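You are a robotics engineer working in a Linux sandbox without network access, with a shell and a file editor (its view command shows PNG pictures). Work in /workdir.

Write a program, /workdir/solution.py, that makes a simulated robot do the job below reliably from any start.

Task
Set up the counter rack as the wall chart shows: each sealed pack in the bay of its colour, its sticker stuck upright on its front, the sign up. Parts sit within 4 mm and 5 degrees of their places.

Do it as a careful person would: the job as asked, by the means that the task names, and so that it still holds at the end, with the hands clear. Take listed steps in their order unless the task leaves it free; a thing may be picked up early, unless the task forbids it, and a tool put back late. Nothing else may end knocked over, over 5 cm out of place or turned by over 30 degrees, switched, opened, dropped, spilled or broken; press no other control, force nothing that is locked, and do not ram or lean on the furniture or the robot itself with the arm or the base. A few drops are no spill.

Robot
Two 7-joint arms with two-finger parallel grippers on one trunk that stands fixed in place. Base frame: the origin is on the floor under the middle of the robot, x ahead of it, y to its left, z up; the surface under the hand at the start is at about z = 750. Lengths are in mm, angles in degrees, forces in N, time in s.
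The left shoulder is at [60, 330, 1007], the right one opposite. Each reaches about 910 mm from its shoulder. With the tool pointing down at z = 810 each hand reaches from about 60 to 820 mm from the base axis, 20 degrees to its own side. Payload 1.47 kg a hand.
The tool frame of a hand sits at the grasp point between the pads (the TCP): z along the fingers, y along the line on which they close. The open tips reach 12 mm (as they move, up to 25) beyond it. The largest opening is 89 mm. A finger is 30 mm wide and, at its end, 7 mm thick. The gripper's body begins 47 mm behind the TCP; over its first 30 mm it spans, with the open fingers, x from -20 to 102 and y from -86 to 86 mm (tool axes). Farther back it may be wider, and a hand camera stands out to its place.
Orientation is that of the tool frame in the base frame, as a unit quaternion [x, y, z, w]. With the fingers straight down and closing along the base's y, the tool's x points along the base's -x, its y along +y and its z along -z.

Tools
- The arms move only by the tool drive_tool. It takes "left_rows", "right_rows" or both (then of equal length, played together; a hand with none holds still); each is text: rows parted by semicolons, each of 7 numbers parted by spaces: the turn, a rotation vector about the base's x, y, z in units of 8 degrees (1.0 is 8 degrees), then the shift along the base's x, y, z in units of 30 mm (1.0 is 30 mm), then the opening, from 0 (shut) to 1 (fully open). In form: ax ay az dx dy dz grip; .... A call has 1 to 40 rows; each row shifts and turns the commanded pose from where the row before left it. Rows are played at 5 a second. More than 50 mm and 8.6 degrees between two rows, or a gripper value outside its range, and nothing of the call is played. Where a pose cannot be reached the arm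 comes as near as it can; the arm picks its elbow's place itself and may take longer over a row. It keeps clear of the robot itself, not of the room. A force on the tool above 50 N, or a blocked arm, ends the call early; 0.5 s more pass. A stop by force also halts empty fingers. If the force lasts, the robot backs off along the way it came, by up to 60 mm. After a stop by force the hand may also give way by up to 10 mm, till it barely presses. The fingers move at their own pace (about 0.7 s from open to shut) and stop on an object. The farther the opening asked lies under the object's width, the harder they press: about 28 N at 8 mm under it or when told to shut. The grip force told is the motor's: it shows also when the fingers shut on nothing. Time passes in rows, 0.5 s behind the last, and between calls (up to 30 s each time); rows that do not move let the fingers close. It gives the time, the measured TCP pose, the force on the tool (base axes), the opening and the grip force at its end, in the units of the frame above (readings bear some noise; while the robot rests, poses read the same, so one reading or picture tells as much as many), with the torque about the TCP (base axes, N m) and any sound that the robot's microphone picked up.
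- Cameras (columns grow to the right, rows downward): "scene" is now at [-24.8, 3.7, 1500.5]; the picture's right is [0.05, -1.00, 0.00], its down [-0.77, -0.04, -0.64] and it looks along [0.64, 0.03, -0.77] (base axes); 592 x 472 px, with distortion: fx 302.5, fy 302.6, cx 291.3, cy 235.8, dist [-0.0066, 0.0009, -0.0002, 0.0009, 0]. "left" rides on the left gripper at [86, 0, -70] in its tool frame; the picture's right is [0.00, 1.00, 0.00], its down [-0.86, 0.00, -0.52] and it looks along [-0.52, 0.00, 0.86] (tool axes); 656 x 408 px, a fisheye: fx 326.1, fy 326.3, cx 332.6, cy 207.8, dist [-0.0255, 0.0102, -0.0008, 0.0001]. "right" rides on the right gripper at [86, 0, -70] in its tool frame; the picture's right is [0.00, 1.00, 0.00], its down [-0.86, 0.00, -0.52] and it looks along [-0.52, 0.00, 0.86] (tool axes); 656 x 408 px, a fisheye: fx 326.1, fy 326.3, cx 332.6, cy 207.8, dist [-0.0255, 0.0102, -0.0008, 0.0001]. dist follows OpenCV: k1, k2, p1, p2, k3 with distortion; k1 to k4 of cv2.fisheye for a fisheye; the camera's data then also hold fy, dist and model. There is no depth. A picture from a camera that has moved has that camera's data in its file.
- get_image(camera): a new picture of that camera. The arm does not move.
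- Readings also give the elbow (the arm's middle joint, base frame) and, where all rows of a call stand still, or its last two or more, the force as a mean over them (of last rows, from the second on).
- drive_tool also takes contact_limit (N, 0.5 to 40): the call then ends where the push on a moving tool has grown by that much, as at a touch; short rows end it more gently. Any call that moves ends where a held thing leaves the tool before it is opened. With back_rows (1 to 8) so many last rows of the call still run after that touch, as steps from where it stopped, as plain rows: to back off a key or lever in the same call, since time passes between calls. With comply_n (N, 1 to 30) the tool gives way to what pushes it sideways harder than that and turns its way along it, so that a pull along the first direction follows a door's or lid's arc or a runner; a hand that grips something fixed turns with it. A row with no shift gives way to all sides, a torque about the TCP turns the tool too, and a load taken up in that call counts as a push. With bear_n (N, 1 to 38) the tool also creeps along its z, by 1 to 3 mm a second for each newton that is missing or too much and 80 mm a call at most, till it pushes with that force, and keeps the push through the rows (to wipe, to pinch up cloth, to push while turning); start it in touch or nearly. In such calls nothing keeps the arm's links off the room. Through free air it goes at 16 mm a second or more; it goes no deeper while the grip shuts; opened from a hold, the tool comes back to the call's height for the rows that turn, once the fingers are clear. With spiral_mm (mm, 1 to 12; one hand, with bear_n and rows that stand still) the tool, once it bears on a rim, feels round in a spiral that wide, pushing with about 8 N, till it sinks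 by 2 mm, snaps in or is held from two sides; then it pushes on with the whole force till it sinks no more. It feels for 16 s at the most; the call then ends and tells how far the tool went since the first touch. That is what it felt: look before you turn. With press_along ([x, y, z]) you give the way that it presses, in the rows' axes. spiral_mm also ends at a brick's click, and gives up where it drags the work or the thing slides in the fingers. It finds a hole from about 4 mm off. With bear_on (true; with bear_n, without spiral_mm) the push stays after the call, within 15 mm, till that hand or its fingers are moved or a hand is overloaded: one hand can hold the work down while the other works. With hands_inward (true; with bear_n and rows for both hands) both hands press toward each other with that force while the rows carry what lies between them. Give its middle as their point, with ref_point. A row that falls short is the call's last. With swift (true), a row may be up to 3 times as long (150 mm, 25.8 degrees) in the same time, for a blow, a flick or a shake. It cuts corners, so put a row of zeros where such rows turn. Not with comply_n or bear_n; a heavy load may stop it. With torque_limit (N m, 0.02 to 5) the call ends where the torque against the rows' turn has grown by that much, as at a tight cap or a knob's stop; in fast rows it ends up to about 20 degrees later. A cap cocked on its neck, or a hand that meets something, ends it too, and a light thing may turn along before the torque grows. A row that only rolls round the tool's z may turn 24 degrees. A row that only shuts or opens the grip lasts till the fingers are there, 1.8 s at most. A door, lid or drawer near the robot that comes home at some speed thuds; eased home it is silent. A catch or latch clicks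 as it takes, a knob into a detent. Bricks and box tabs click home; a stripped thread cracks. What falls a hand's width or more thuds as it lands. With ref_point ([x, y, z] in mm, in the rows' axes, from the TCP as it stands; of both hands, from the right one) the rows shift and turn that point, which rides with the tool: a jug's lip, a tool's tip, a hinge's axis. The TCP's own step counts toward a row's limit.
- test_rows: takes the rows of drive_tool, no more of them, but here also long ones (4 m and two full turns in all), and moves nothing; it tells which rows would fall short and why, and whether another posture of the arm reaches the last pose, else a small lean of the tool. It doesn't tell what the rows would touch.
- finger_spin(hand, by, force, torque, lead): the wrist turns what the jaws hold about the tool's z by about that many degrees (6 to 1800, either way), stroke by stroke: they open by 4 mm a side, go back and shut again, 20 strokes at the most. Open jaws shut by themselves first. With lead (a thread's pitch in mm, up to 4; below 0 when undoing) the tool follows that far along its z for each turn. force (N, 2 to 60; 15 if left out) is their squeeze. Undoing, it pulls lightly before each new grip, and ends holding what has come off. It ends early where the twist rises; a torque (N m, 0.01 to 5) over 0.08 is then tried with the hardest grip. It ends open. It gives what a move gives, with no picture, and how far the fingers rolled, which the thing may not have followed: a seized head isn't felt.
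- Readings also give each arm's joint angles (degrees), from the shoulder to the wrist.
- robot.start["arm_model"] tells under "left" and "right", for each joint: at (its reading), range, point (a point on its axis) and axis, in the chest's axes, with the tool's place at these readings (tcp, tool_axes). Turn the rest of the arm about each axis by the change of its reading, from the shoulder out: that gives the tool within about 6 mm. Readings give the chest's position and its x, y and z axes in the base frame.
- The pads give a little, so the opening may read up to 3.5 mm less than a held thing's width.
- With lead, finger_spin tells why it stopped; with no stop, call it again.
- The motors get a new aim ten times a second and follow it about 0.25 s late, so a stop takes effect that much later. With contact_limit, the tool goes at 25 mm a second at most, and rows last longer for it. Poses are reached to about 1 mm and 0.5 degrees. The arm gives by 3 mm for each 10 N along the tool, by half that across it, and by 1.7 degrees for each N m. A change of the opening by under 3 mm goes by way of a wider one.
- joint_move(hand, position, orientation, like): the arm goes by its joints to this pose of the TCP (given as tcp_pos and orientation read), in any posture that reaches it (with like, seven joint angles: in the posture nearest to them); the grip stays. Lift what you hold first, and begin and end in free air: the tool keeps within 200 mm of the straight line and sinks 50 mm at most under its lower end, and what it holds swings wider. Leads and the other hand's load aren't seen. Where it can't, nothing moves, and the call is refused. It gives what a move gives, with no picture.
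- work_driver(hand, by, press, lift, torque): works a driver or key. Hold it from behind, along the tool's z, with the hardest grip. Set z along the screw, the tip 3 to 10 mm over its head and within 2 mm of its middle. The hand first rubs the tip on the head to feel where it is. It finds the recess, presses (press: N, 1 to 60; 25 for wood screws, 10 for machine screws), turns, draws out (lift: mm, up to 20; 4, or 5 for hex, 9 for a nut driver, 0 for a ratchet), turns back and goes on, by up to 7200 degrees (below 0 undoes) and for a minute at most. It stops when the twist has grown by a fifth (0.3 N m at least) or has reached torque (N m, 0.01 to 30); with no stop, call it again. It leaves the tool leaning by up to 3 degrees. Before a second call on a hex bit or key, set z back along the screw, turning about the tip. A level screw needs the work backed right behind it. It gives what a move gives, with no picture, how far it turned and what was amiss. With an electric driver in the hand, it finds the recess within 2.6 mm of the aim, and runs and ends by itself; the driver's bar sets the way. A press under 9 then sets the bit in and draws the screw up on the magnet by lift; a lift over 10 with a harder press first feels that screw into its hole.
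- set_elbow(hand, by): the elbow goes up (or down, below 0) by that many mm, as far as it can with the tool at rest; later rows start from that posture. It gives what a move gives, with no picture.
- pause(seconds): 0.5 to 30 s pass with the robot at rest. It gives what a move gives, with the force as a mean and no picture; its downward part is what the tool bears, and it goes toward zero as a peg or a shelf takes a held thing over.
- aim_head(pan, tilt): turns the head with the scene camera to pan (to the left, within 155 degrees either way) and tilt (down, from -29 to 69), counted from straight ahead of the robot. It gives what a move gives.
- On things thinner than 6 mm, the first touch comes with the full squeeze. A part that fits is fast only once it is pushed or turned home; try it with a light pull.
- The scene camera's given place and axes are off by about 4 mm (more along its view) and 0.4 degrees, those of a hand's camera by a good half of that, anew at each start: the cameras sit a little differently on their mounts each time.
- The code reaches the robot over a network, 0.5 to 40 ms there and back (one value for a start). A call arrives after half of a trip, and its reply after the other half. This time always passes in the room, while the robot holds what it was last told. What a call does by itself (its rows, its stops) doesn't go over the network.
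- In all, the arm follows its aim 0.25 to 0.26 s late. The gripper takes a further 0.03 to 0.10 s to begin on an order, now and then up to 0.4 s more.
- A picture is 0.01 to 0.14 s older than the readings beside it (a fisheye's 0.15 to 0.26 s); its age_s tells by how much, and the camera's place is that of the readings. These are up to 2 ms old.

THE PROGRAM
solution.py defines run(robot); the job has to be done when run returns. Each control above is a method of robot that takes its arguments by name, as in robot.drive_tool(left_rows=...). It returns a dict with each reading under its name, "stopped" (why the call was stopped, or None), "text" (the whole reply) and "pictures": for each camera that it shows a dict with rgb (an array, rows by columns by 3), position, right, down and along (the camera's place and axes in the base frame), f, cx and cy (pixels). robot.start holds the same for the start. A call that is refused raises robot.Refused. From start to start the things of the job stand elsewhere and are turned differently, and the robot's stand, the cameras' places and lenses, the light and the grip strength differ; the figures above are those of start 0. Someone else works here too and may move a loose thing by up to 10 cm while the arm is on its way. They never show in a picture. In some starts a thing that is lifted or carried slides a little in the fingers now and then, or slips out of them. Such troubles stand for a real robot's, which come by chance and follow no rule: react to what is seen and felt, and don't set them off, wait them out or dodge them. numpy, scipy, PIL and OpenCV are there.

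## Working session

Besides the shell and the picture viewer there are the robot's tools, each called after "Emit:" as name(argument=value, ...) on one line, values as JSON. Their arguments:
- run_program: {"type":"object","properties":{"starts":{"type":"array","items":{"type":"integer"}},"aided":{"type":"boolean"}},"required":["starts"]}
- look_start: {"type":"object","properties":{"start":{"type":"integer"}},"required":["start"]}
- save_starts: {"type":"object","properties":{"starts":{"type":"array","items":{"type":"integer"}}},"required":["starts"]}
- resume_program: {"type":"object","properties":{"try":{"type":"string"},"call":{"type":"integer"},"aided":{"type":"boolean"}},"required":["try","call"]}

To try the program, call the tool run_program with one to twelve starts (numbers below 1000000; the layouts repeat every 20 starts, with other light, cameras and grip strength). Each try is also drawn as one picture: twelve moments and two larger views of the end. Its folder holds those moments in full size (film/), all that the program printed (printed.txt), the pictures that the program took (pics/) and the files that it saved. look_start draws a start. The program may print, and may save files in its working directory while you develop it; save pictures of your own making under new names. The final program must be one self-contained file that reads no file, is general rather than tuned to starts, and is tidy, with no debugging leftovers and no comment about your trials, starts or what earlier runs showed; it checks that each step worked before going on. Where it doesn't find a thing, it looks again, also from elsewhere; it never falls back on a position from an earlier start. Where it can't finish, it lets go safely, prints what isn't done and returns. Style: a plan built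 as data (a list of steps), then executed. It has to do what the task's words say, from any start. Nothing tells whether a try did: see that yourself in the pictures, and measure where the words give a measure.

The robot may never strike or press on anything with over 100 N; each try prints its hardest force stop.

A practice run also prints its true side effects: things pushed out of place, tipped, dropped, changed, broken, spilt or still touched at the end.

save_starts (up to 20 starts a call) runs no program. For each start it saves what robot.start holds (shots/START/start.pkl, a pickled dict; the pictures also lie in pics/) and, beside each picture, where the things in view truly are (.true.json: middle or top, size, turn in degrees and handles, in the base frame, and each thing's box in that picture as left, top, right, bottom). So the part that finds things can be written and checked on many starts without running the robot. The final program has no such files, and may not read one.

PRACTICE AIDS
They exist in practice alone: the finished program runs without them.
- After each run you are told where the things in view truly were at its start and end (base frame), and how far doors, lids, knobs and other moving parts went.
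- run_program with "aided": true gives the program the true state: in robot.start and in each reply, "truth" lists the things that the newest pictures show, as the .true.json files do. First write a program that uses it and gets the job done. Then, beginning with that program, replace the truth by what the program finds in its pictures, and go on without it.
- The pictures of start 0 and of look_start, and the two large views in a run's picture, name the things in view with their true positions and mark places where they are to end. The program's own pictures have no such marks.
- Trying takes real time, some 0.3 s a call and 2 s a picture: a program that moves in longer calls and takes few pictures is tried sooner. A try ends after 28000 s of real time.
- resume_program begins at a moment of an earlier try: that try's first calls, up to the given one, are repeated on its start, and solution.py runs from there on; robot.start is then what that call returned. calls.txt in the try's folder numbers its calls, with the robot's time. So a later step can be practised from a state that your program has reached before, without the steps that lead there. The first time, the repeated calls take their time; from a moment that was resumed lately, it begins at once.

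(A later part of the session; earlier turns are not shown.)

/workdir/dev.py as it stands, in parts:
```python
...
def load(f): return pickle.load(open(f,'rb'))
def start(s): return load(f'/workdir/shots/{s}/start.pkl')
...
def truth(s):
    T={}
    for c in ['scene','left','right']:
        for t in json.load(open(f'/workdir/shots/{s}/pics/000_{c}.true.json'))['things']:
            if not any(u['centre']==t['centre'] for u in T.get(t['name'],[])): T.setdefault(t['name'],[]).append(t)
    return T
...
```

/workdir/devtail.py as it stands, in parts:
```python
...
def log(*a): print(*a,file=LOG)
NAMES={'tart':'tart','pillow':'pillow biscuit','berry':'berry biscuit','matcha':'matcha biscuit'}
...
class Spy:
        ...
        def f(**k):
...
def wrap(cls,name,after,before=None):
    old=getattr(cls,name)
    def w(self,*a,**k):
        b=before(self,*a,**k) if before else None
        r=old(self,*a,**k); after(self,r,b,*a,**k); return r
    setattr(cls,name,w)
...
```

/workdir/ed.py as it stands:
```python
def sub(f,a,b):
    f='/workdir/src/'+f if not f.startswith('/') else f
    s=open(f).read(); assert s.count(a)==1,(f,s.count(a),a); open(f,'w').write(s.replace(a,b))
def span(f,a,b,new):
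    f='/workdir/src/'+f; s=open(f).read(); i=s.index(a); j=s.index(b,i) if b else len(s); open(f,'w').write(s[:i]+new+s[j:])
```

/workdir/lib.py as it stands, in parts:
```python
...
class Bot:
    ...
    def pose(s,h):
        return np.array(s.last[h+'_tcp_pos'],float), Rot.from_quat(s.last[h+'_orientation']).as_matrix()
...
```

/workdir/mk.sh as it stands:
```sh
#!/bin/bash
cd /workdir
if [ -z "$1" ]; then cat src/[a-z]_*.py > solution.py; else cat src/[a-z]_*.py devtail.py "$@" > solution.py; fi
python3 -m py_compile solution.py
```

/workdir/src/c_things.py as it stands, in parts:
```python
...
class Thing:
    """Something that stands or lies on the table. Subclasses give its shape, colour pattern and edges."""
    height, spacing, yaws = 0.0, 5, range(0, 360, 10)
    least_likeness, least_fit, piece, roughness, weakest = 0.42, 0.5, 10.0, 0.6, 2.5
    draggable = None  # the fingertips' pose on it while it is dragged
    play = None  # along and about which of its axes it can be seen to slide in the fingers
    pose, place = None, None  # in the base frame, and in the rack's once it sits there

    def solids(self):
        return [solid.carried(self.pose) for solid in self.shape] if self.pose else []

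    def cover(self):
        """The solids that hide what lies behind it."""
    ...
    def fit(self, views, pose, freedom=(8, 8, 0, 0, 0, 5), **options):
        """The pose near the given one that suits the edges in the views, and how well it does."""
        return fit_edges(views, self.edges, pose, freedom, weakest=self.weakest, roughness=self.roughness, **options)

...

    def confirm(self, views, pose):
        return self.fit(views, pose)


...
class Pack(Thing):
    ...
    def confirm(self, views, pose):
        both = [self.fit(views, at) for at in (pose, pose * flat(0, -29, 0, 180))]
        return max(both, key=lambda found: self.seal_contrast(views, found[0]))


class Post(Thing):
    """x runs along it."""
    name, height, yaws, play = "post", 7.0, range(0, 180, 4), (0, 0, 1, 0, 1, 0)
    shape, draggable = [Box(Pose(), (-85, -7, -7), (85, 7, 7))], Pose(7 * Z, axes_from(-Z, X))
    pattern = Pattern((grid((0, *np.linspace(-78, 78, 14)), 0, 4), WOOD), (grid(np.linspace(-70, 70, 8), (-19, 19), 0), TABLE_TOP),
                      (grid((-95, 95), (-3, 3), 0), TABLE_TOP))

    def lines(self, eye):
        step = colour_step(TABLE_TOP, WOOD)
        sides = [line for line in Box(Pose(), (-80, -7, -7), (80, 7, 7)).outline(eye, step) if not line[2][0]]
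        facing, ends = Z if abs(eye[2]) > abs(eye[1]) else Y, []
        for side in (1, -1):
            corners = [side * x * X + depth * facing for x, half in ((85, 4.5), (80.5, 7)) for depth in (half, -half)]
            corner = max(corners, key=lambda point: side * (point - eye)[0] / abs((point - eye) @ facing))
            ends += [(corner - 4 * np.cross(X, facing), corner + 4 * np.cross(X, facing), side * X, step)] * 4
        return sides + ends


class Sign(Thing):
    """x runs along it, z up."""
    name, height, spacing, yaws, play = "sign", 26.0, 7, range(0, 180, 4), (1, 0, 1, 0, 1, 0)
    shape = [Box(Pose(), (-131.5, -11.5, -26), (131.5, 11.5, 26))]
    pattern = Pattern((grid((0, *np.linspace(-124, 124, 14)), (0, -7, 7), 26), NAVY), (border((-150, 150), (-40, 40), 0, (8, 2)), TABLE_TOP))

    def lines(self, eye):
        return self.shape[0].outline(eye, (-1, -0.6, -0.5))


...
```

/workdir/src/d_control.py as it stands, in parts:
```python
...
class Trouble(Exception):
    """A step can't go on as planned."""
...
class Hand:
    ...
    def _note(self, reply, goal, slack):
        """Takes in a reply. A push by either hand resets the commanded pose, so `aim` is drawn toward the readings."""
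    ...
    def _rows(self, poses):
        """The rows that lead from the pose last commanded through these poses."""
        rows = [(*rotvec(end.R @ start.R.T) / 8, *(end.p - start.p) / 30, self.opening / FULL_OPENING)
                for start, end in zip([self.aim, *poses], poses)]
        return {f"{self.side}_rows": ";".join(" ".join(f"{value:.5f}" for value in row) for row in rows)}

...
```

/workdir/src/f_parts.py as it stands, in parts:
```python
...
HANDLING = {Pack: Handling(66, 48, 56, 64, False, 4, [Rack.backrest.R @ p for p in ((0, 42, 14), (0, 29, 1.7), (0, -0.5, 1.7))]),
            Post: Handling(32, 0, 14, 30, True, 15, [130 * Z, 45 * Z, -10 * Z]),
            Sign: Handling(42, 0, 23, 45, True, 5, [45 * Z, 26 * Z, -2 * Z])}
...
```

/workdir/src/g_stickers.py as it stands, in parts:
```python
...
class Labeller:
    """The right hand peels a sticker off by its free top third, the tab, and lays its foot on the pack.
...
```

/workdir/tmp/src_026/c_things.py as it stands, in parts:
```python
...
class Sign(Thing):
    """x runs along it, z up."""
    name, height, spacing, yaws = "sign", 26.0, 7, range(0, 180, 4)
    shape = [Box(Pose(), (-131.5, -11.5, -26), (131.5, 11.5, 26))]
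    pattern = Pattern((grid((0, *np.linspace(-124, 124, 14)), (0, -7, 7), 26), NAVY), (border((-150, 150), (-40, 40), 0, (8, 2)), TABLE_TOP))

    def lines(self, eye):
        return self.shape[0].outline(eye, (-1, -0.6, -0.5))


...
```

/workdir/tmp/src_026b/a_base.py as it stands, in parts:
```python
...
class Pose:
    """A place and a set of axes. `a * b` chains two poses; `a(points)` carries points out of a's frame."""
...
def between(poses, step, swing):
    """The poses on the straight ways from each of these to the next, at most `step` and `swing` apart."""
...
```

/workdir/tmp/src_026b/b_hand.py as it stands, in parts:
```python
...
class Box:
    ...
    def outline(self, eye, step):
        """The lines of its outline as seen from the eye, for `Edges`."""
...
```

View /workdir/tmp/o.png

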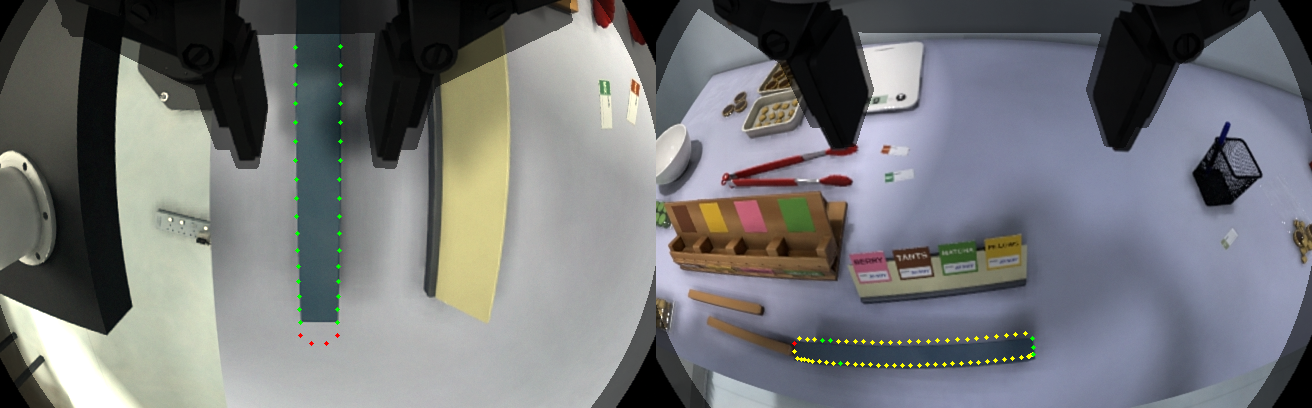

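```bash
cd /workdir && cat > tmp/e.py <<'EOF'
from ed import *
sub('c_things.py','''    def confirm(self, views, pose):
        return self.fit(views, pose)
''','''    def confirm(self, views, pose):
        return max((self.fit(views, pose * Pose(shift * X)) for shift in self.lengthwise), key=lambda found: round(found[1], 2))
''')
sub('c_things.py','''    draggable = None  #''','''    lengthwise = (0,)  # shifts from which its ends are sought
    draggable = None  #''')
sub('c_things.py','''    name, height, yaws, play = "post", 7.0, range(0, 180, 4), (0, 0, 1, 0, 1, 0)
''','''    name, height, yaws, lengthwise, play = "post", 7.0, range(0, 180, 4), (0, -10, 10), (0, 0, 1, 0, 1, 0)
''')
sub('c_things.py','''    name, height, spacing, yaws, play = "sign", 26.0, 7, range(0, 180, 4), (1, 0, 1, 0, 1, 0)
''','''    name, height, spacing, yaws = "sign", 26.0, 7, range(0, 180, 4)
    lengthwise, play = (0, -10, 10, -20, 20), (1, 0, 1, 0, 1, 0)
''')
sub('c_things.py','''        return self.shape[0].outline(eye, (-1, -0.6, -0.5))
''','''        outline = self.shape[0].outline(eye, (-1, -0.6, -0.5))
        return outline + [line for line in outline if line[2][0]] * 2
''')
EOF
PYTHONPATH=. python3 tmp/e.py; cat > tmp/drop.py <<'EOF'

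def cheat(S):
    import random
    random.seed(int(S.start['left_tcp_pos'][0]*10+S.start['right_wrist_force'][0]*10)); done={}
    Labeller.stick=lambda *a:None
    old=Hand.move
    def move(h,*goals,**k):
        if len(goals)>12 and type(h.load) in HANDLING and 'install' in [f.name for f in traceback.extract_stack()[-2:]] and done.get(id(h.load),0)<DROPS.get(type(h.load).__name__,1):
            done[id(h.load)]=done.get(id(h.load),0)+1
            poses=between([h.aim,*goals],16,8.2)[:random.randint(8,16)+3]
            rows=h._rows(poses)[h.side+'_rows'].split(';'); w=min(1,(h.width+14)/89)
            rows=rows[:-3]+[r.rsplit(' ',1)[0]+' %.3f'%w for r in rows[-3:]]
            h._note(h.robot.drive_tool(**{h.side+'_rows':';'.join(rows)}),poses[-1],8); h.opening=w*89
            log('E DROP',h.load.name,len(rows),h.load.pose.p.round())
            raise Trouble('dropped')
        return old(h,*goals,**k)
    Hand.move=move
    def surveyed(c,r,b):
        for nm in ['shop sign','sign post']+['sealed %s pack'%n for n in NAMES.values()]:
            for t in S.truth.get(nm,(0,[]))[1]:
                if t['centre'][2]<820 and (t['tilt']%90 or t['centre'][2] not in(757,763,776) or t['tilt'] and 'post' not in nm): log('E ODD',nm,t['centre'],t['yaw'],t['tilt'])
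    wrap(Cell,'survey',surveyed)
DROPS={'Sign':3}
EOF
./mk.sh tmp/drop.py
```

```text
(no output)
```

Emit:
run_program(starts=[90,91,93,95,84,99], aided=true)

```text
start 90: the program ran to its end; ended at 734 s after 273 calls; force stops 0; side effects: none; picture: runs/032_start90/film.png
truly, at the start (base frame, mm): counter rack middle [632.0, 70.0, 796.0], turned -88.0 degrees; sealed tart pack middle [570.0, 402.0, 763.0], turned 179.0 degrees; tart sticker middle [649.0, -211.0, 805.0], turned -88.0 degrees; sealed pillow biscuit pack middle [489.0, 257.0, 763.0], turned -127.0 degrees; pillow biscuit sticker middle [653.0, -311.0, 805.0], turned -88.0 degrees; sealed berry biscuit pack middle [487.0, 420.0, 763.0], turned 180.0 degrees; berry biscuit sticker middle [647.0, -161.0, 805.0], turned -88.0 degrees; sealed matcha biscuit pack middle [645.0, 333.0, 763.0], turned -178.0 degrees; matcha biscuit sticker middle [651.0, -261.0, 805.0], turned -88.0 degrees; sign post middle [454.0, 29.0, 757.0], turned -145.0 degrees; sign post middle [518.0, 8.0, 757.0], turned -129.0 degrees; shop sign middle [512.0, -239.0, 776.0], turned -69.0 degrees; sticker stand middle [650.0, -236.0, 780.0], turned -88.0 degrees; weighing bowl middle [770.0, 370.0, 784.0], turned -90.0 degrees; mix label middle [735.0, -180.0, 750.0], turned -78.0 degrees
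truly, at the end (base frame, mm): counter rack middle [632.0, 70.0, 796.0], turned -88.0 degrees; sealed tart pack middle [565.0, 415.0, 778.0], turned -138.0 degrees; tart sticker middle [649.0, -211.0, 805.0], turned -88.0 degrees; sealed pillow biscuit pack middle [626.0, 108.0, 824.0], turned -88.0 degrees; pillow biscuit sticker middle [653.0, -311.0, 805.0], turned -88.0 degrees; sealed berry biscuit pack middle [629.0, 31.0, 824.0], turned -88.0 degrees; berry biscuit sticker middle [647.0, -161.0, 805.0], turned -88.0 degrees; sealed matcha biscuit pack middle [632.0, -50.0, 824.0], turned -88.0 degrees; matcha biscuit sticker middle [651.0, -261.0, 805.0], turned -88.0 degrees; sign post middle [454.0, 29.0, 757.0], turned -145.0 degrees; sign post middle [518.0, 8.0, 757.0], turned -129.0 degrees; shop sign middle [512.0, -239.0, 776.0], turned -69.0 degrees

start 91: the program ran to its end; ended at 1161 s after 435 calls; force stops 0; side effects: none; picture: runs/032_start91/film.png
truly, at the start (base frame, mm): counter rack middle [510.0, 74.0, 796.0], turned -97.0 degrees; sealed tart pack middle [472.0, 373.0, 763.0], turned -177.0 degrees; tart sticker middle [485.0, -228.0, 805.0], turned -84.0 degrees; sealed pillow biscuit pack middle [369.0, 237.0, 763.0], turned -173.0 degrees; pillow biscuit sticker middle [496.0, -327.0, 805.0], turned -84.0 degrees; sealed berry biscuit pack middle [379.0, 417.0, 763.0], turned 178.0 degrees; berry biscuit sticker middle [479.0, -178.0, 805.0], turned -84.0 degrees; sealed matcha biscuit pack middle [548.0, 353.0, 763.0], turned 178.0 degrees; matcha biscuit sticker middle [491.0, -278.0, 805.0], turned -84.0 degrees; sign post middle [341.0, 71.0, 757.0], turned -142.0 degrees; sign post middle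 [395.0, 67.0, 757.0], turned -138.0 degrees; shop sign middle [358.0, -174.0, 776.0], turned -81.0 degrees; sticker stand middle [488.0, -253.0, 780.0], turned -84.0 degrees; weighing bowl middle [670.0, 370.0, 784.0], turned -90.0 degrees; mix label middle [635.0, -180.0, 750.0], turned -78.0 degrees; tongs middle [650.0, 26.0, 765.0], turned -84.0 degrees
truly, at the end (base frame, mm): counter rack middle [510.0, 74.0, 796.0], turned -97.0 degrees; sealed tart pack middle [521.0, 193.0, 824.0], turned -97.0 degrees; tart sticker middle [485.0, -228.0, 805.0], turned -84.0 degrees; sealed pillow biscuit pack middle [372.0, 161.0, 772.0], turned -134.0 degrees; pillow biscuit sticker middle [496.0, -327.0, 805.0], turned -84.0 degrees; sealed berry biscuit pack middle [501.0, 35.0, 824.0], turned -97.0 degrees; berry biscuit sticker middle [479.0, -178.0, 805.0], turned -84.0 degrees; sealed matcha biscuit pack middle [491.0, -44.0, 824.0], turned -97.0 degrees; matcha biscuit sticker middle [491.0, -278.0, 805.0], turned -84.0 degrees; sign post middle [341.0, 72.0, 757.0], turned 177.0 degrees; sign post middle [394.0, 53.0, 757.0], turned -35.0 degrees; shop sign middle [358.0, -174.0, 776.0], turned -81.0 degrees; blue marker pen middle [647.0, -688.0, 822.0], turned -57.0 degrees; mesh pen holder middle [620.0, -716.0, 796.0], turned -86.0 degrees
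truly, parts that move: kitchen scale tare button slides from 0 (shut) to 2 (open) mm: -0 at the start, -0 to -0 on the way, -0 at the end

start 93: the program ran to its end; ended at 1212 s after 576 calls; force stops 0; side effects: none; picture: runs/032_start93/film.png
truly, at the start (base frame, mm): counter rack middle [571.0, -8.0, 796.0], turned -86.0 degrees; sealed tart pack middle [515.0, 270.0, 763.0], turned -179.0 degrees; tart sticker middle [564.0, -317.0, 805.0], turned -92.0 degrees; sealed pillow biscuit pack middle [414.0, 161.0, 763.0], turned 172.0 degrees; pillow biscuit sticker middle [560.0, -417.0, 805.0], turned -92.0 degrees; sealed berry biscuit pack middle [406.0, 313.0, 763.0], turned 174.0 degrees; berry biscuit sticker middle [565.0, -267.0, 805.0], turned -92.0 degrees; sealed matcha biscuit pack middle [600.0, 242.0, 763.0], turned -178.0 degrees; matcha biscuit sticker middle [562.0, -367.0, 805.0], turned -92.0 degrees; sign post middle [400.0, -87.0, 757.0], turned -129.0 degrees; sign post middle [466.0, -63.0, 757.0], turned -123.0 degrees; shop sign middle [466.0, -331.0, 776.0], turned -89.0 degrees; sticker stand middle [563.0, -342.0, 780.0], turned -92.0 degrees; mix label middle [685.0, -280.0, 750.0], turned -78.0 degrees; tart label middle [735.0, -265.0, 750.0], turned -98.0 degrees; tongs middle [700.0, -75.0, 765.0], turned -84.0 degrees
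truly, at the end (base frame, mm): counter rack middle [571.0, -8.0, 796.0], turned -86.0 degrees; sealed tart pack middle [558.0, 111.0, 824.0], turned -86.0 degrees; tart sticker middle [564.0, -317.0, 805.0], turned -92.0 degrees; sealed pillow biscuit pack middle [564.0, 31.0, 824.0], turned -86.0 degrees; pillow biscuit sticker middle [560.0, -417.0, 805.0], turned -92.0 degrees; sealed berry biscuit pack middle [570.0, -47.0, 824.0], turned -86.0 degrees; berry biscuit sticker middle [565.0, -267.0, 805.0], turned -92.0 degrees; sealed matcha biscuit pack middle [576.0, -129.0, 824.0], turned 94.0 degrees; matcha biscuit sticker middle [562.0, -367.0, 805.0], turned -92.0 degrees; sign post middle [607.0, 115.0, 847.0], turned -176.0 degrees; sign post middle [625.0, -124.0, 847.0], turned 94.0 degrees; shop sign middle [517.0, -207.0, 762.0], turned 7.0 degrees; sticker stand middle [563.0, -342.0, 780.0], turned -92.0 degrees

start 95: the program ran to its end; ended at 1109 s after 454 calls; force stops 0; side effects: show pillows on the floor; picture: runs/032_start95/film.png
truly, at the start (base frame, mm): counter rack middle [668.0, -33.0, 796.0], turned -88.0 degrees; sealed tart pack middle [604.0, 270.0, 763.0], turned -178.0 degrees; tart sticker middle [706.0, -297.0, 805.0], turned -99.0 degrees; sealed pillow biscuit pack middle [521.0, 153.0, 763.0], turned 73.0 degrees; pillow biscuit sticker middle [691.0, -396.0, 805.0], turned -99.0 degrees; sealed berry biscuit pack middle [513.0, 323.0, 763.0], turned 176.0 degrees; berry biscuit sticker middle [714.0, -248.0, 805.0], turned -99.0 degrees; sealed matcha biscuit pack middle [692.0, 216.0, 763.0], turned -180.0 degrees; matcha biscuit sticker middle [699.0, -346.0, 805.0], turned -99.0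 degrees; sign post middle [486.0, -88.0, 757.0], turned -122.0 degrees; sign post middle [547.0, -80.0, 757.0], turned -120.0 degrees; shop sign middle [608.0, -356.0, 776.0], turned -99.0 degrees
truly, at the end (base frame, mm): counter rack middle [668.0, -33.0, 796.0], turned -88.0 degrees; sealed tart pack middle [660.0, 86.0, 824.0], turned -88.0 degrees; tart sticker middle [706.0, -297.0, 805.0], turned -99.0 degrees; sealed pillow biscuit pack middle [305.0, 141.0, 13.0], turned -60.0 degrees; pillow biscuit sticker middle [691.0, -396.0, 805.0], turned -99.0 degrees; sealed berry biscuit pack middle [666.0, -71.0, 824.0], turned -88.0 degrees; berry biscuit sticker middle [714.0, -248.0, 805.0], turned -99.0 degrees; sealed matcha biscuit pack middle [669.0, -151.0, 824.0], turned -88.0 degrees; matcha biscuit sticker middle [699.0, -346.0, 805.0], turned -99.0 degrees; sign post middle [486.0, -88.0, 757.0], turned -122.0 degrees; sign post middle [547.0, -80.0, 757.0], turned -120.0 degrees; shop sign middle [608.0, -356.0, 776.0], turned -99.0 degrees; batch card middle [270.0, 778.0, 871.0], turned -4.0 degrees

start 84: the program ran to its end; ended at 581 s after 233 calls; force stops 0; side effects: none; picture: runs/032_start84/film.png
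truly, at the start (base frame, mm): counter rack middle [676.0, 18.0, 796.0], turned -89.0 degrees; sealed tart pack middle [613.0, 355.0, 763.0], turned -180.0 degrees; tart sticker middle [699.0, -254.0, 805.0], turned -88.0 degrees; sealed pillow biscuit pack middle [538.0, 181.0, 763.0], turned -153.0 degrees; pillow biscuit sticker middle [703.0, -354.0, 805.0], turned -88.0 degrees; sealed berry biscuit pack middle [539.0, 370.0, 763.0], turned -180.0 degrees; berry biscuit sticker middle [698.0, -205.0, 805.0], turned -88.0 degrees; sealed matcha biscuit pack middle [693.0, 311.0, 763.0], turned -8.0 degrees; matcha biscuit sticker middle [701.0, -304.0, 805.0], turned -88.0 degrees; sign post middle [504.0, 12.0, 757.0], turned -120.0 degrees; sign post middle [566.0, 14.0, 757.0], turned -130.0 degrees; shop sign middle [627.0, -302.0, 776.0], turned -89.0 degrees
truly, at the end (base frame, mm): counter rack middle [676.0, 18.0, 796.0], turned -89.0 degrees; sealed tart pack middle [563.0, 307.0, 778.0], turned -147.0 degrees; tart sticker middle [699.0, -254.0, 805.0], turned -88.0 degrees; sealed pillow biscuit pack middle [671.0, 57.0, 824.0], turned -89.0 degrees; pillow biscuit sticker middle [703.0, -354.0, 805.0], turned -88.0 degrees; sealed berry biscuit pack middle [672.0, -22.0, 824.0], turned -89.0 degrees; berry biscuit sticker middle [698.0, -205.0, 805.0], turned -88.0 degrees; sealed matcha biscuit pack middle [653.0, 335.0, 763.0], turned -8.0 degrees; matcha biscuit sticker middle [701.0, -304.0, 805.0], turned -88.0 degrees; sign post middle [504.0, 12.0, 757.0], turned -120.0 degrees; sign post middle [566.0, 14.0, 757.0], turned -92.0 degrees; shop sign middle [627.0, -302.0, 776.0], turned -89.0 degrees

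start 99: the program ran to its end; ended at 1259 s after 559 calls; force stops 0; side effects: none; picture: runs/032_start99/film.png
truly, at the start (base frame, mm): counter rack middle [578.0, -3.0, 796.0], turned -90.0 degrees; sealed tart pack middle [512.0, 293.0, 763.0], turned -178.0 degrees; tart sticker middle [590.0, -305.0, 805.0], turned -102.0 degrees; sealed pillow biscuit pack middle [435.0, 158.0, 763.0], turned 138.0 degrees; pillow biscuit sticker middle [568.0, -403.0, 805.0], turned -102.0 degrees; sealed berry biscuit pack middle [422.0, 314.0, 763.0], turned 175.0 degrees; berry biscuit sticker middle [601.0, -256.0, 805.0], turned -102.0 degrees; sealed matcha biscuit pack middle [593.0, 249.0, 763.0], turned 171.0 degrees; matcha biscuit sticker middle [579.0, -354.0, 805.0], turned -102.0 degrees; sign post middle [414.0, -16.0, 757.0], turned -117.0 degrees; sign post middle [462.0, -27.0, 757.0], turned -121.0 degrees; shop sign middle [439.0, -272.0, 776.0], turned -75.0 degrees; sticker stand middle [584.0, -330.0, 780.0], turned -102.0 degrees; mix label middle [685.0, -280.0, 750.0], turned -78.0 degrees; backing paper middle [685.0, -280.0, 750.0], turned -78.0 degrees; tart label middle [735.0, -265.0, 750.0], turned -98.0 degrees
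truly, at the end (base frame, mm): counter rack middle [578.0, -3.0, 796.0], turned -90.0 degrees; sealed tart pack middle [575.0, 117.0, 824.0], turned -90.0 degrees; tart sticker middle [590.0, -305.0, 805.0], turned -102.0 degrees; sealed pillow biscuit pack middle [575.0, 35.0, 824.0], turned -90.0 degrees; pillow biscuit sticker middle [568.0, -403.0, 805.0], turned -102.0 degrees; sealed berry biscuit pack middle [574.0, -42.0, 824.0], turned -90.0 degrees; berry biscuit sticker middle [604.0, -257.0, 801.0], turned -102.0 degrees; sealed matcha biscuit pack middle [574.0, -122.0, 824.0], turned -90.0 degrees; matcha biscuit sticker middle [579.0, -354.0, 805.0], turned -102.0 degrees; sign post middle [624.0, 117.0, 847.0], turned 180.0 degrees; sign post middle [622.0, -123.0, 847.0], turned 90.0 degrees; shop sign middle [497.0, -204.0, 807.0], turned -36.0 degrees
```

```bash
cd /workdir && for s in 90 91 93 95 84 99; do echo == $s; grep "E DROP\|E ODD\|E >> .*: \|CRASH" runs/032_start$s/log.txt | grep -v ": dropped\|Not done" | uniq | awk '!s[$0]++' | cut -c3-100; done; grep -h -B2 "held thing left the tool" runs/02[78]*/log.txt runs/03[01]*/log.txt | grep "^  #" | cut -c1-100
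```

```text
== 90
DROP berry pack 19 [535. 265. 866.]
DROP pillow pack 11 [513. 227. 822.]
DROP tart pack 11 [577. 357. 831.]
ODD sealed tart pack [565.0, 415.0, 778.0] -138.0 90
DROP matcha pack 15 [525. 223. 855.]
>> seat the third pack: the fingers didn't get round the matcha pack
>> seat the last pack: there is no way to grasp the tart pack
== 91
DROP pillow pack 17 [482. 143. 884.]
ODD sealed pillow biscuit pack [376.0, 159.0, 775.0] -134.0 14
DROP berry pack 13 [429. 263. 819.]
DROP tart pack 17 [476. 324. 839.]
DROP matcha pack 14 [499. 275. 899.]
>> seat the last pack: the fingers didn't get round the pillow pack
ODD sealed pillow biscuit pack [377.0, 159.0, 775.0] -134.0 13
>> seat the last pack: there is no way to grasp the pillow pack
ODD sealed pillow biscuit pack [372.0, 160.0, 772.0] -134.0 22
== 93
DROP berry pack 17 [454. 187. 858.]
DROP pillow pack 13 [449. 119. 858.]
DROP tart pack 12 [521. 248. 833.]
DROP matcha pack 17 [471. 135. 882.]
ODD sealed matcha biscuit pack [441.0, 219.0, 763.0] 7.0 180
DROP post 13 [428. -14. 844.]
>> stand the left post: the left hand didn't arrive (stopped in row 11 (left hand): the held thing
DROP post 16 [511. -89. 895.]
DROP sign 18 [ 537. -211.  893.]
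DROP sign 14 [ 545. -161.  926.]
ODD shop sign [517.0, -207.0, 762.0] 7.0 90
>> put up the sign: the sign isn't where it was
== 95
DROP berry pack 18 [560. 176. 862.]
DROP pillow pack 17 [458.  77. 822.]
ODD sealed pillow biscuit pack [305.0, 141.0, 13.0] -60.0 180
DROP tart pack 12 [620. 231. 832.]
DROP matcha pack 12 [597. 173. 842.]
>> seat the last pack: the part isn't to be seen
== 84
DROP pillow pack 11 [560. 156. 851.]
DROP berry pack 18 [572. 206. 867.]
DROP tart pack 15 [625. 278. 837.]
ODD sealed tart pack [582.0, 309.0, 778.0] -175.0 90
>> seat the third pack: the fingers didn't get round the matcha pack
ODD sealed tart pack [568.0, 309.0, 778.0] -148.0 90
ODD sealed tart pack [566.0, 308.0, 778.0] -147.0 90
ODD sealed tart pack [565.0, 308.0, 778.0] -147.0 90
== 99
>> seat the first pack: the fingers didn't get round the berry pack
DROP berry pack 13 [441. 181. 833.]
DROP pillow pack 15 [480. 109. 867.]
DROP tart pack 11 [523. 253. 830.]
DROP matcha pack 19 [459. 113. 861.]
DROP post 18 [445.  89. 856.]
DROP post 11 [499. -42. 899.]
DROP sign 13 [ 509. -191.  900.]
ODD shop sign [497.0, -204.0, 807.0] -36.0 18
>> put up the sign: the part isn't to be seen
  #56 drive l install/grasp/grip [409 153 779] F [-0.2, -0.1, 2.1] w 55.8  
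  #57 drive l carry_out/install [428 140 863] F [0.8, -0.3, 0.1] w 48.6 STOP stopped in row 10 (left
  #285 drive l install/grasp/grip [352 138 780] F [-0.1, -0.1, -0.3] w 14.2  
  #286 drive l carry_out/install [380 147 913] F [1.7, 0.4, 0.1] w 0.1 STOP stopped in row 13 (left 
  #157 drive l install/grasp/grip [647 317 780] F [-0.9, 0.3, 0.3] w 55.9  
  #158 drive l carry_out/install [561 184 828] F [1.0, 0.8, -0.3] w 48.2 STOP stopped in row 15 (lef
  #307 drive r install/grasp/grip [481  37 780] F [-0.2, -0.4, 0.0] w 14.1  
  #308 drive r carry_out/install [511   0 892] F [1.4, -1.0, 1.6] w 0.3 STOP stopped in row 11 (righ
  #276 drive l install/grasp/grip [365 -18 782] F [0.9, -0.1, 0.1] w 14.2  
  #277 drive l carry_out/install [387   5 858] F [1.4, 0.5, 0.9] w 0.0 STOP stopped in row 9 (left h
  #382 drive r install/grasp/grip [ 375 -224  791] F [0.7, 0.1, 0.3] w 23.1  
  #383 drive r carry_out/install [ 401 -188  876] F [-0.2, 0.5, 1.2] w 0.0 STOP stopped in row 10 (r
  #335 drive r install/grasp/grip [ 436 -280  792] F [0.1, 0.5, 0.3] w 23.2  
  #336 drive r carry_out/install [ 456 -259  874] F [-0.1, -0.2, -0.3] w 0.2 STOP stopped in row 9 (
  #257 drive l install/grasp/grip [477 -82 780] F [-0.2, -0.4, -0.5] w 14.1  
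  #258 drive l carry_out/install [500 -58 870] F [1.5, -0.3, 1.1] w 0.0 STOP stopped in row 9 (left 
```

```bash
cd /workdir; ls; wc -l src/*.py; cat mk.sh; cat src/a_base.py src/b_hand.py
```

```text
__pycache__
crop.py
dev.py
devtail.py
devtail_old.py
e1.py
e2.py
e3.py
ed.py
kin.py
lib.py
mk.sh
mont.py
pics
py
runs
shots
solution.py
src
start0
tmp
vis.py
x1.py
x10.py
x11.py
x12.py
x13.py
x14.py
x2.py
x3.py
x4.py
x5.py
x6.py
x7.py
x8.py
x9.py
x_common.py
xa.py
  264 src/a_base.py
  137 src/b_hand.py
  314 src/c_things.py
  162 src/d_control.py
  197 src/e_cell.py
  263 src/f_parts.py
  154 src/g_stickers.py
   65 src/z_run.py
 1556 total
#!/bin/bash
cd /workdir
if [ -z "$1" ]; then cat src/[a-z]_*.py > solution.py; else cat src/[a-z]_*.py devtail.py "$@" > solution.py; fi
python3 -m py_compile solution.py
import copy
import itertools
from collections import namedtuple
from functools import cached_property

import cv2
import numpy as np
from scipy import ndimage
from scipy.spatial import ConvexHull
from scipy.spatial.transform import Rotation

# ---------------------------------------------------------------- geometry (mm, degrees)

X, Y, Z = np.eye(3)
TABLE = 750.0


def unit(v):
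    v = np.asarray(v, float)
    return v / np.linalg.norm(v)


def turn(axis, degrees):
    return Rotation.from_rotvec(unit(axis) * np.radians(degrees)).as_matrix()


def rotvec(matrix):
    return Rotation.from_matrix(matrix).as_rotvec(degrees=True)


def angle_between(a, b):
    return np.degrees(np.arccos(np.clip(unit(a) @ unit(b), -1, 1)))


def axes_from(z, y):
    """The right-handed axes with this z, and with a y as near to the given one as can be."""
    z = unit(z)
    y = unit(y - z * (np.asarray(y) @ z))
    return np.column_stack([np.cross(y, z), y, z])


class Pose:
    """A place and a set of axes. `a * b` chains two poses; `a(points)` carries points out of a's frame."""

    def __init__(self, p=(0, 0, 0), R=np.eye(3)):
        self.p, self.R = np.array(p, float), np.array(R, float)

    def __mul__(self, other):
        return Pose(self(other.p), self.R @ other.R)

    def __call__(self, points):
        return np.asarray(points, float) @ self.R.T + self.p

    def inverse(self):
        return Pose(-self.R.T @ self.p, self.R.T)

    def shifted(self, by):
        return Pose(self.p + by, self.R)

    def nudged(self, by):
        """Shifted by by[:3] and turned by the rotation vector by[3:], both in its own axes."""
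        return self * Pose(by[:3], Rotation.from_rotvec(by[3:], degrees=True).as_matrix())

    def toward(self, other, share):
        """That share of the straight way to another pose."""
        spin = Rotation.from_rotvec(share * rotvec(other.R @ self.R.T), degrees=True)
        return Pose(self.p + share * (other.p - self.p), spin.as_matrix() @ self.R)

    def gap(self, other):
        """Distance and angle to another pose."""
        return np.linalg.norm(self.p - other.p), np.linalg.norm(rotvec(self.R.T @ other.R))

    x = property(lambda self: self.R[:, 0])
    y = property(lambda self: self.R[:, 1])
    z = property(lambda self: self.R[:, 2])


def flat(x, y, z, yaw):
    return Pose((x, y, z), turn(Z, yaw))


def grid(xs, ys, zs):
    return np.stack(np.meshgrid(xs, ys, zs), -1).reshape(-1, 3).astype(float)


def between(poses, step, swing):
    """The poses on the straight ways from each of these to the next, at most `step` and `swing` apart."""
    way = []
    for start, end in zip(poses, poses[1:]):
        count = int(np.ceil(max(1, *np.divide(start.gap(end), (step, swing))) - 1e-6))
        way += [start.toward(end, k / count) for k in range(1, count + 1)]
    return way


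def thinned(path, most):
    """At most so many of the poses, evenly spread, with the first and the last."""
    return [path[k] for k in np.linspace(0, len(path) - 1, min(most, len(path))).round().astype(int)]


# ---------------------------------------------------------------- cameras

GREY = 128.0


def tint_of(rgb):
    """Brightness, red against green, and yellow against blue, on a log scale: a shadow changes only the first."""
    level = np.log((np.asarray(rgb, np.float32) + 10) / (GREY + 10))
    return np.stack([level.mean(-1), level[..., 0] - level[..., 1], level[..., :2].mean(-1) - level[..., 2]], -1)


class View:
    """A picture with its lens and its camera's pose (x right, y down, z along the view).

    Its colours are scaled so that the table's colour, as this camera shows it, becomes a neutral grey."""

    def __init__(self, picture, mount_error=Pose(), table_colour=GREY):
        u, _, vt = np.linalg.svd(np.column_stack([picture[k] for k in ("right", "down", "along")]))
        self.pose = Pose(picture["position"], u @ vt) * mount_error
        self.rgb = (picture["rgb"] * (GREY / np.asarray(table_colour))).astype(np.float32)
        self.focal = np.array([picture["f"], picture.get("fy", picture["f"])])
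        self.centre = np.array([picture["cx"], picture["cy"]])
        self.dist = np.asarray(picture.get("dist", np.zeros(5)), float)
        self.fisheye = picture.get("model") == "fisheye"
        rows, columns = np.indices(self.rgb.shape[:2])
        off_centre = np.hypot(columns - self.centre[0], rows - self.centre[1]) / self.focal[0]
        self.clear = (off_centre < (1.04 if self.fisheye else np.inf)).astype(np.uint8)

    @cached_property
    def tint(self):
        return tint_of(cv2.GaussianBlur(self.rgb, (0, 0), 1.0))

    def _bend(self, angle):
        return np.polyval([*self.dist[3::-1], 1], angle * angle)

    def project(self, points):
        q = (np.asarray(points, float) - self.pose.p) @ self.pose.R
        if self.fisheye:
            radius = np.hypot(q[..., 0], q[..., 1]) + 1e-9
            angle = np.arctan2(radius, q[..., 2])
            xy = q[..., :2] * (angle * self._bend(angle) / radius)[..., None]
        else:
            xy = q[..., :2] / np.maximum(q[..., 2:], 1e-3)
            r2 = np.minimum((xy * xy).sum(-1, keepdims=True), 4)
            xy = xy * (1 + r2 * (self.dist[0] + r2 * self.dist[1]))
        return self.centre + self.focal * xy

    def sample(self, image, pixels, mode=cv2.INTER_LINEAR):
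        pixels = np.asarray(pixels, np.float32)
        shape = pixels.shape[:-1]
        sheet = pixels.reshape(-1, shape[-1], 2)
        return cv2.remap(image, sheet, None, mode).reshape(shape + image.shape[2:])

    def sees(self, pixels):
        return self.sample(self.clear, pixels, cv2.INTER_NEAREST) > 0

    def without(self, solids):
        """This view with all that these solids cover blanked out."""
        view = copy.copy(self)
        view.clear = self.clear.copy()
        for solid in solids:
            points = solid.skin(10)
            ahead = points - self.pose.p
            points = points[ahead @ self.pose.z > 0.35 * np.linalg.norm(ahead, axis=1)]
            if len(points) > 2:
                outline = cv2.convexHull(np.round(self.project(points)).astype(np.int32))
                cv2.polylines(cv2.fillConvexPoly(view.clear, outline, 0), [outline], True, 0, 3)
        return view

    def table_colour(self):
        """The table is the bluest thing that covers much of the work area."""
        pixels = self.project(grid(np.arange(450, 760, 8), np.arange(-450, 260, 8), TABLE))
        colours = self.sample(self.rgb, pixels)[self.sees(pixels)]
        colours = colours[colours.min(1) > 0.5 * np.median(colours)]
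        blueness = colours[:, 2] / colours[:, :2].mean(1)
        low, high = np.percentile(blueness, (45, 85))
        return np.median(colours[(blueness >= low) & (blueness <= high)], axis=0)


# ---------------------------------------------------------------- fitting models to edges

class Edges:
    """Short straight pieces of a model's edges, each with the colour step expected across it."""

    def __init__(self, lines, piece=10.0):
        """lines: (start, end, direction to the outside, colour step from the outside to the inside)."""
        rows = []
        for start, end, outward, step in lines:
            start, end = np.asarray(start, float), np.asarray(end, float)
            count = max(1, round(np.linalg.norm(end - start) / piece))
            half = (end - start) / (2 * count)
            rows += [(start + (2 * i + 1) * half, half, unit(outward), unit(step)) for i in range(count)]
        self.middle, self.half, self.outward, self.step = (np.array(c) for c in zip(*rows))


def match_edges(view, pose, edges, reach, weakest):
    """Seeks each piece up to `reach` pixels to either side. Gives its pixel, its normal, and if it was seen and found."""
    along = np.linspace(-0.8, 0.8, 5)[:, None]
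    pixels = view.project(pose(edges.middle[:, None] + edges.half[:, None] * along))
    normal = (pixels[:, -1] - pixels[:, 0]) @ [[0, 1], [-1, 0]]
    normal /= np.linalg.norm(normal, axis=1, keepdims=True) + 1e-9
    outward = view.project(pose(edges.middle + edges.outward)) - pixels[:, 2]
    normal *= np.where((normal * outward).sum(1) < 0, -1, 1)[:, None]
    offsets = np.arange(-reach - 2, reach + 2.1, 0.5)
    strips = pixels[:, :, None] + normal[:, None, None] * offsets[:, None]
    profile = np.einsum("npoc,nc->no", view.sample(view.rgb, strips), edges.step) / len(along)
    slope = -2 * ndimage.gaussian_filter1d(profile, 1.6, axis=1, order=1, mode="nearest")
    clear = ndimage.minimum_filter1d(view.sees(strips).all(1), 9, axis=1)
    peak = (slope >= np.roll(slope, 1, 1)) & (slope >= np.roll(slope, -1, 1)) & clear & (abs(offsets) <= reach)
    score = np.where(peak, slope, 0) / (1 + (offsets / reach) ** 2)
    best = np.clip(score.argmax(1), 1, len(offsets) - 2)
    before, top, after = (slope[np.arange(len(best)), best + k] for k in (-1, 0, 1))
    shift = offsets[best] + 0.25 * np.clip((after - before) / (2 * top - before - after + 1e-9), -1, 1)
    found = (score.max(1) > 0) & (top > weakest)
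    return pixels[:, 2] + normal * shift[:, None], normal, clear[:, len(offsets) // 2], found


def at_least_usual(shown):
    """How much each pose shows, for taking means: a pose gains nothing by showing more or less than the others."""
    return np.maximum(shown, np.median(shown, axis=0))


def edge_support(view, poses, edges, depth):
    """For each pose, how well the colours `depth` mm to both sides of the edges show the expected steps, from -1 to 1."""
    points = np.stack([edges.middle - depth * edges.outward, edges.middle + depth * edges.outward])
    pixels = view.project(np.array([pose(points) for pose in poses]))
    colours = view.sample(view.rgb, pixels)
    steps = np.tanh(np.einsum("pnc,nc->pn", colours[:, 0] - colours[:, 1], edges.step) / 20)
    seen = view.sees(pixels).all(1)
    return (steps * seen).sum(1) / (at_least_usual(seen.sum(1)) + 1)


def fit_edges(views, edges_for, pose, freedom, reaches=(8, 5, 3, 2), weakest=2.5, roughness=0.0):
    """Moves `pose` till the model's edges lie on the pictures'.

    edges_for(view, pose) gives the edges that this view can show; freedom is how far the pose may be
    off along and about each of its own axes. Reaches and misses count in pixels or, where that is more,
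    in the model's roughness (mm). Gives the pose and the share of seen pieces that agree."""
    freedom = np.asarray(freedom, float)
    free = np.flatnonzero(freedom)
    change = np.zeros(6)
    for reach in reaches:
        now = pose.nudged(change)
        matches, seen = [], 0
        for view in views:
            edges = edges_for(view, now)
            grain = max(1, roughness * view.focal[0] / np.median(np.linalg.norm(now(edges.middle) - view.pose.p, axis=1)))
            pixel, normal, visible, found = match_edges(view, now, edges, round(reach * grain), weakest)
            matches.append((view, edges.middle[found], pixel[found], normal[found] / grain))
            seen += (visible | found).sum()

        def misses(by):
            moved = pose.nudged(by)
            return np.concatenate([((v.project(moved(m)) - px) * n).sum(1) for v, m, px, n in matches])

        if len(misses(change)) < 4:
            return now, 0.0
        slopes = np.column_stack([(misses(change + 0.1 * np.eye(6)[k]) - misses(change)) / 0.1 for k in free])
        for width in (reach, reach / 2, reach / 4, reach / 4):
            miss = misses(change)
            weighted = slopes.T / (1 + (miss / width) ** 2)
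            prior = 1 / freedom[free] ** 2
            change[free] -= np.linalg.solve(weighted @ slopes + np.diag(prior), weighted @ miss + prior * change[free])
    return pose.nudged(change), (abs(misses(change)) < 1.2).sum() / max(seen, 8)


# ---------------------------------------------------------------- solids and the room between them

class Box:
    def __init__(self, pose, low, high):
        self.pose = pose * Pose(np.add(low, high) / 2)
        self.half = np.abs(np.subtract(high, low)) / 2

    def carried(self, pose):
        return Box(pose * self.pose, -self.half, self.half)

    def distance(self, points):
        """How far points lie outside (above 0) or inside (below 0)."""
        beyond = np.abs((points - self.pose.p) @ self.pose.R) - self.half
        return np.linalg.norm(np.maximum(beyond, 0), axis=-1) + np.minimum(beyond.max(-1), 0)

    def skin(self, spacing):
        """Points all over its faces."""
        steps = [np.linspace(-h, h, int(np.ceil(2 * h / spacing)) + 1) for h in self.half]
        points = grid(*steps)
        return self.pose(points[(np.abs(points) > self.half - 1e-6).any(1)])

    def outline(self, eye, step):
        """The lines of its outline as seen from the eye, for `Edges`."""
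        eye, axes, lines = self.pose.inverse()(eye), np.eye(3), []
        for along in range(3):
            for first, second in ((1, 1), (1, -1), (-1, 1), (-1, -1)):
                normals = first * axes[along - 1], second * axes[along - 2]
                facing = [eye @ normal > self.half @ abs(normal) for normal in normals]
                if facing[0] != facing[1]:
                    middle, reach = self.half * sum(normals), (self.half[along] - 2) * axes[along]
                    lines.append((self.pose(middle - reach), self.pose(middle + reach), self.pose.R @ sum(normals), step))
        return lines


class Drum:
    """An upright cylinder that stands on the origin of its pose."""

    def __init__(self, pose, radius, height):
        self.pose, self.radius, self.height = pose, radius, height

    def carried(self, pose):
        return Drum(pose * self.pose, self.radius, self.height)

    def distance(self, points):
        points = points - self.pose.p
        beyond = np.stack([np.hypot(points[:, 0], points[:, 1]) - self.radius, points[:, 2] - self.height], -1)
        return np.linalg.norm(np.maximum(beyond, 0), axis=-1) + np.minimum(beyond.max(-1), 0)

    def skin(self, spacing):
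        return self.pose(np.vstack([ring(self.radius, z, int(7 * self.radius / spacing)) for z in (0, self.height)]))


def ring(radius, z, count):
    angles = np.linspace(0, 2 * np.pi, count, endpoint=False)
    return np.column_stack([radius * np.cos(angles), radius * np.sin(angles), np.full(count, z)])


def rod(start, end, width, depth):
    """A box from start to end; its width lies as near to x as can be."""
    length = np.linalg.norm(np.subtract(end, start))
    return Box(Pose(start, axes_from(np.subtract(end, start), X)), (-depth / 2, -width / 2, 0), (depth / 2, width / 2, length))


def room(points, solids):
    """The least distance from the points to the solids."""
    return min((solid.distance(points).min() for solid in solids), default=np.inf)


# ---------------------------------------------------------------- the hand's shape

MOUNT = Pose((85.5, 0, -70), axes_from((-0.5167, 0, 0.8562), (-0.8562, 0, -0.5167)))
FULL_OPENING = 89.0
DARKER = (-1, -1, -1)


def tip_reach(opening):
    """How far the fingertips stand beyond the TCP; they swing on links of 55 mm."""
    return np.sqrt(55 ** 2 - (35.5 - (FULL_OPENING - opening) / 2) ** 2) - 30


def finger_solids(opening):
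    y, z = opening / 2, tip_reach(opening)
    return [Box(Pose(), (-15, side * y, z - back), (15, side * (y + thick), z - short))
            for side in (1, -1) for short, back, thick in ((0, 11, 7), (11, 42, 12))]


def body_solids(opening):
    """All of the hand but the fingers: knuckles, palm, camera and wrist."""
    y, z = opening / 2, tip_reach(opening)
    wide, back = np.interp(opening, (0, 64, 89), (55, 74, 82)), np.interp(opening, (0, 64, 89), (42, 56, 67))
    knuckles = [rod((0, side * (y + 10), z - 40), (0, side * wide, 3 - back), 18, 17) for side in (1, -1)]
    return knuckles + [Box(Pose(), (-9, -wide, -back - 10), (9, wide, -back)), Box(Pose(), (-24, -49, -150), (32, 49, -47)),
                       Box(Pose(), (-55, -20, -120), (-24, 20, -80)), Box(MOUNT, (-13, -13, -22), (13, 13, 6)),
                       rod((32, 0, -122), (80, 0, -88), 12, 12), Box(Pose(), (-42, -45, -260), (42, 45, -150))]


def hand_solids(opening):
    return finger_solids(opening) + body_solids(opening)


def skin_of(solids, spacing=12):
    return np.vstack([solid.skin(spacing) for solid in solids])


def leaning_grasp(tip, toward, lean, width):
    """The tool with its fingertips at `tip`, leaning from the vertical toward a direction, its camera on the upper side."""
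    z = turn(np.cross(Z, toward), lean) @ -Z
    return Pose(tip - tip_reach(width) * z, axes_from(z, np.cross(Z, toward)))


def viewpoint(target, along, distance):
    """The tool's pose from which its camera looks along a direction at the target, from under the fingers."""
    along = unit(along)
    return Pose(target - distance * along, axes_from(along, Z)) * MOUNT.inverse()


def finger_edges(opening):
    y, z = opening / 2, tip_reach(opening)
    lines = []
    for side in (np.array([1, 1, 1]), np.array([1, -1, 1])):
        lines += [(side * (-15, y + 0.15, z - 24), side * (-15, y + 0.15, z - 4), -side * Y, DARKER),
                  (side * (-11, y + 1, z), side * (11, y + 1, z), -side * Y, DARKER),
                  (side * (15, y + 3, z - 2.3), side * (15, y + 6, z - 2.3), Z, DARKER),
                  (side * (15, y + 7.1, z - 14), side * (15, y + 7.1, z - 3), side * Y, DARKER),
                  (side * (15, y + 8, z - 36), side * (15, y + 8, z - 21), side * Y, DARKER)]
    return Edges(lines, 3.5)


def mount_error_from(picture, opening):
    """Where the camera truly sits against its given place, judged by the fingers' outline; and how well that fits."""
    view = View(picture)
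    view.pose, view.rgb = Pose(), 30 * np.log(view.rgb + 25)
    edges = finger_edges(opening)
    tool, quality = fit_edges([view], lambda *_: edges, MOUNT.inverse(), (5, 5, 5, 0, 0, 0), (14, 10, 5, 3, 2))
    return MOUNT.inverse() * tool.inverse(), quality
```

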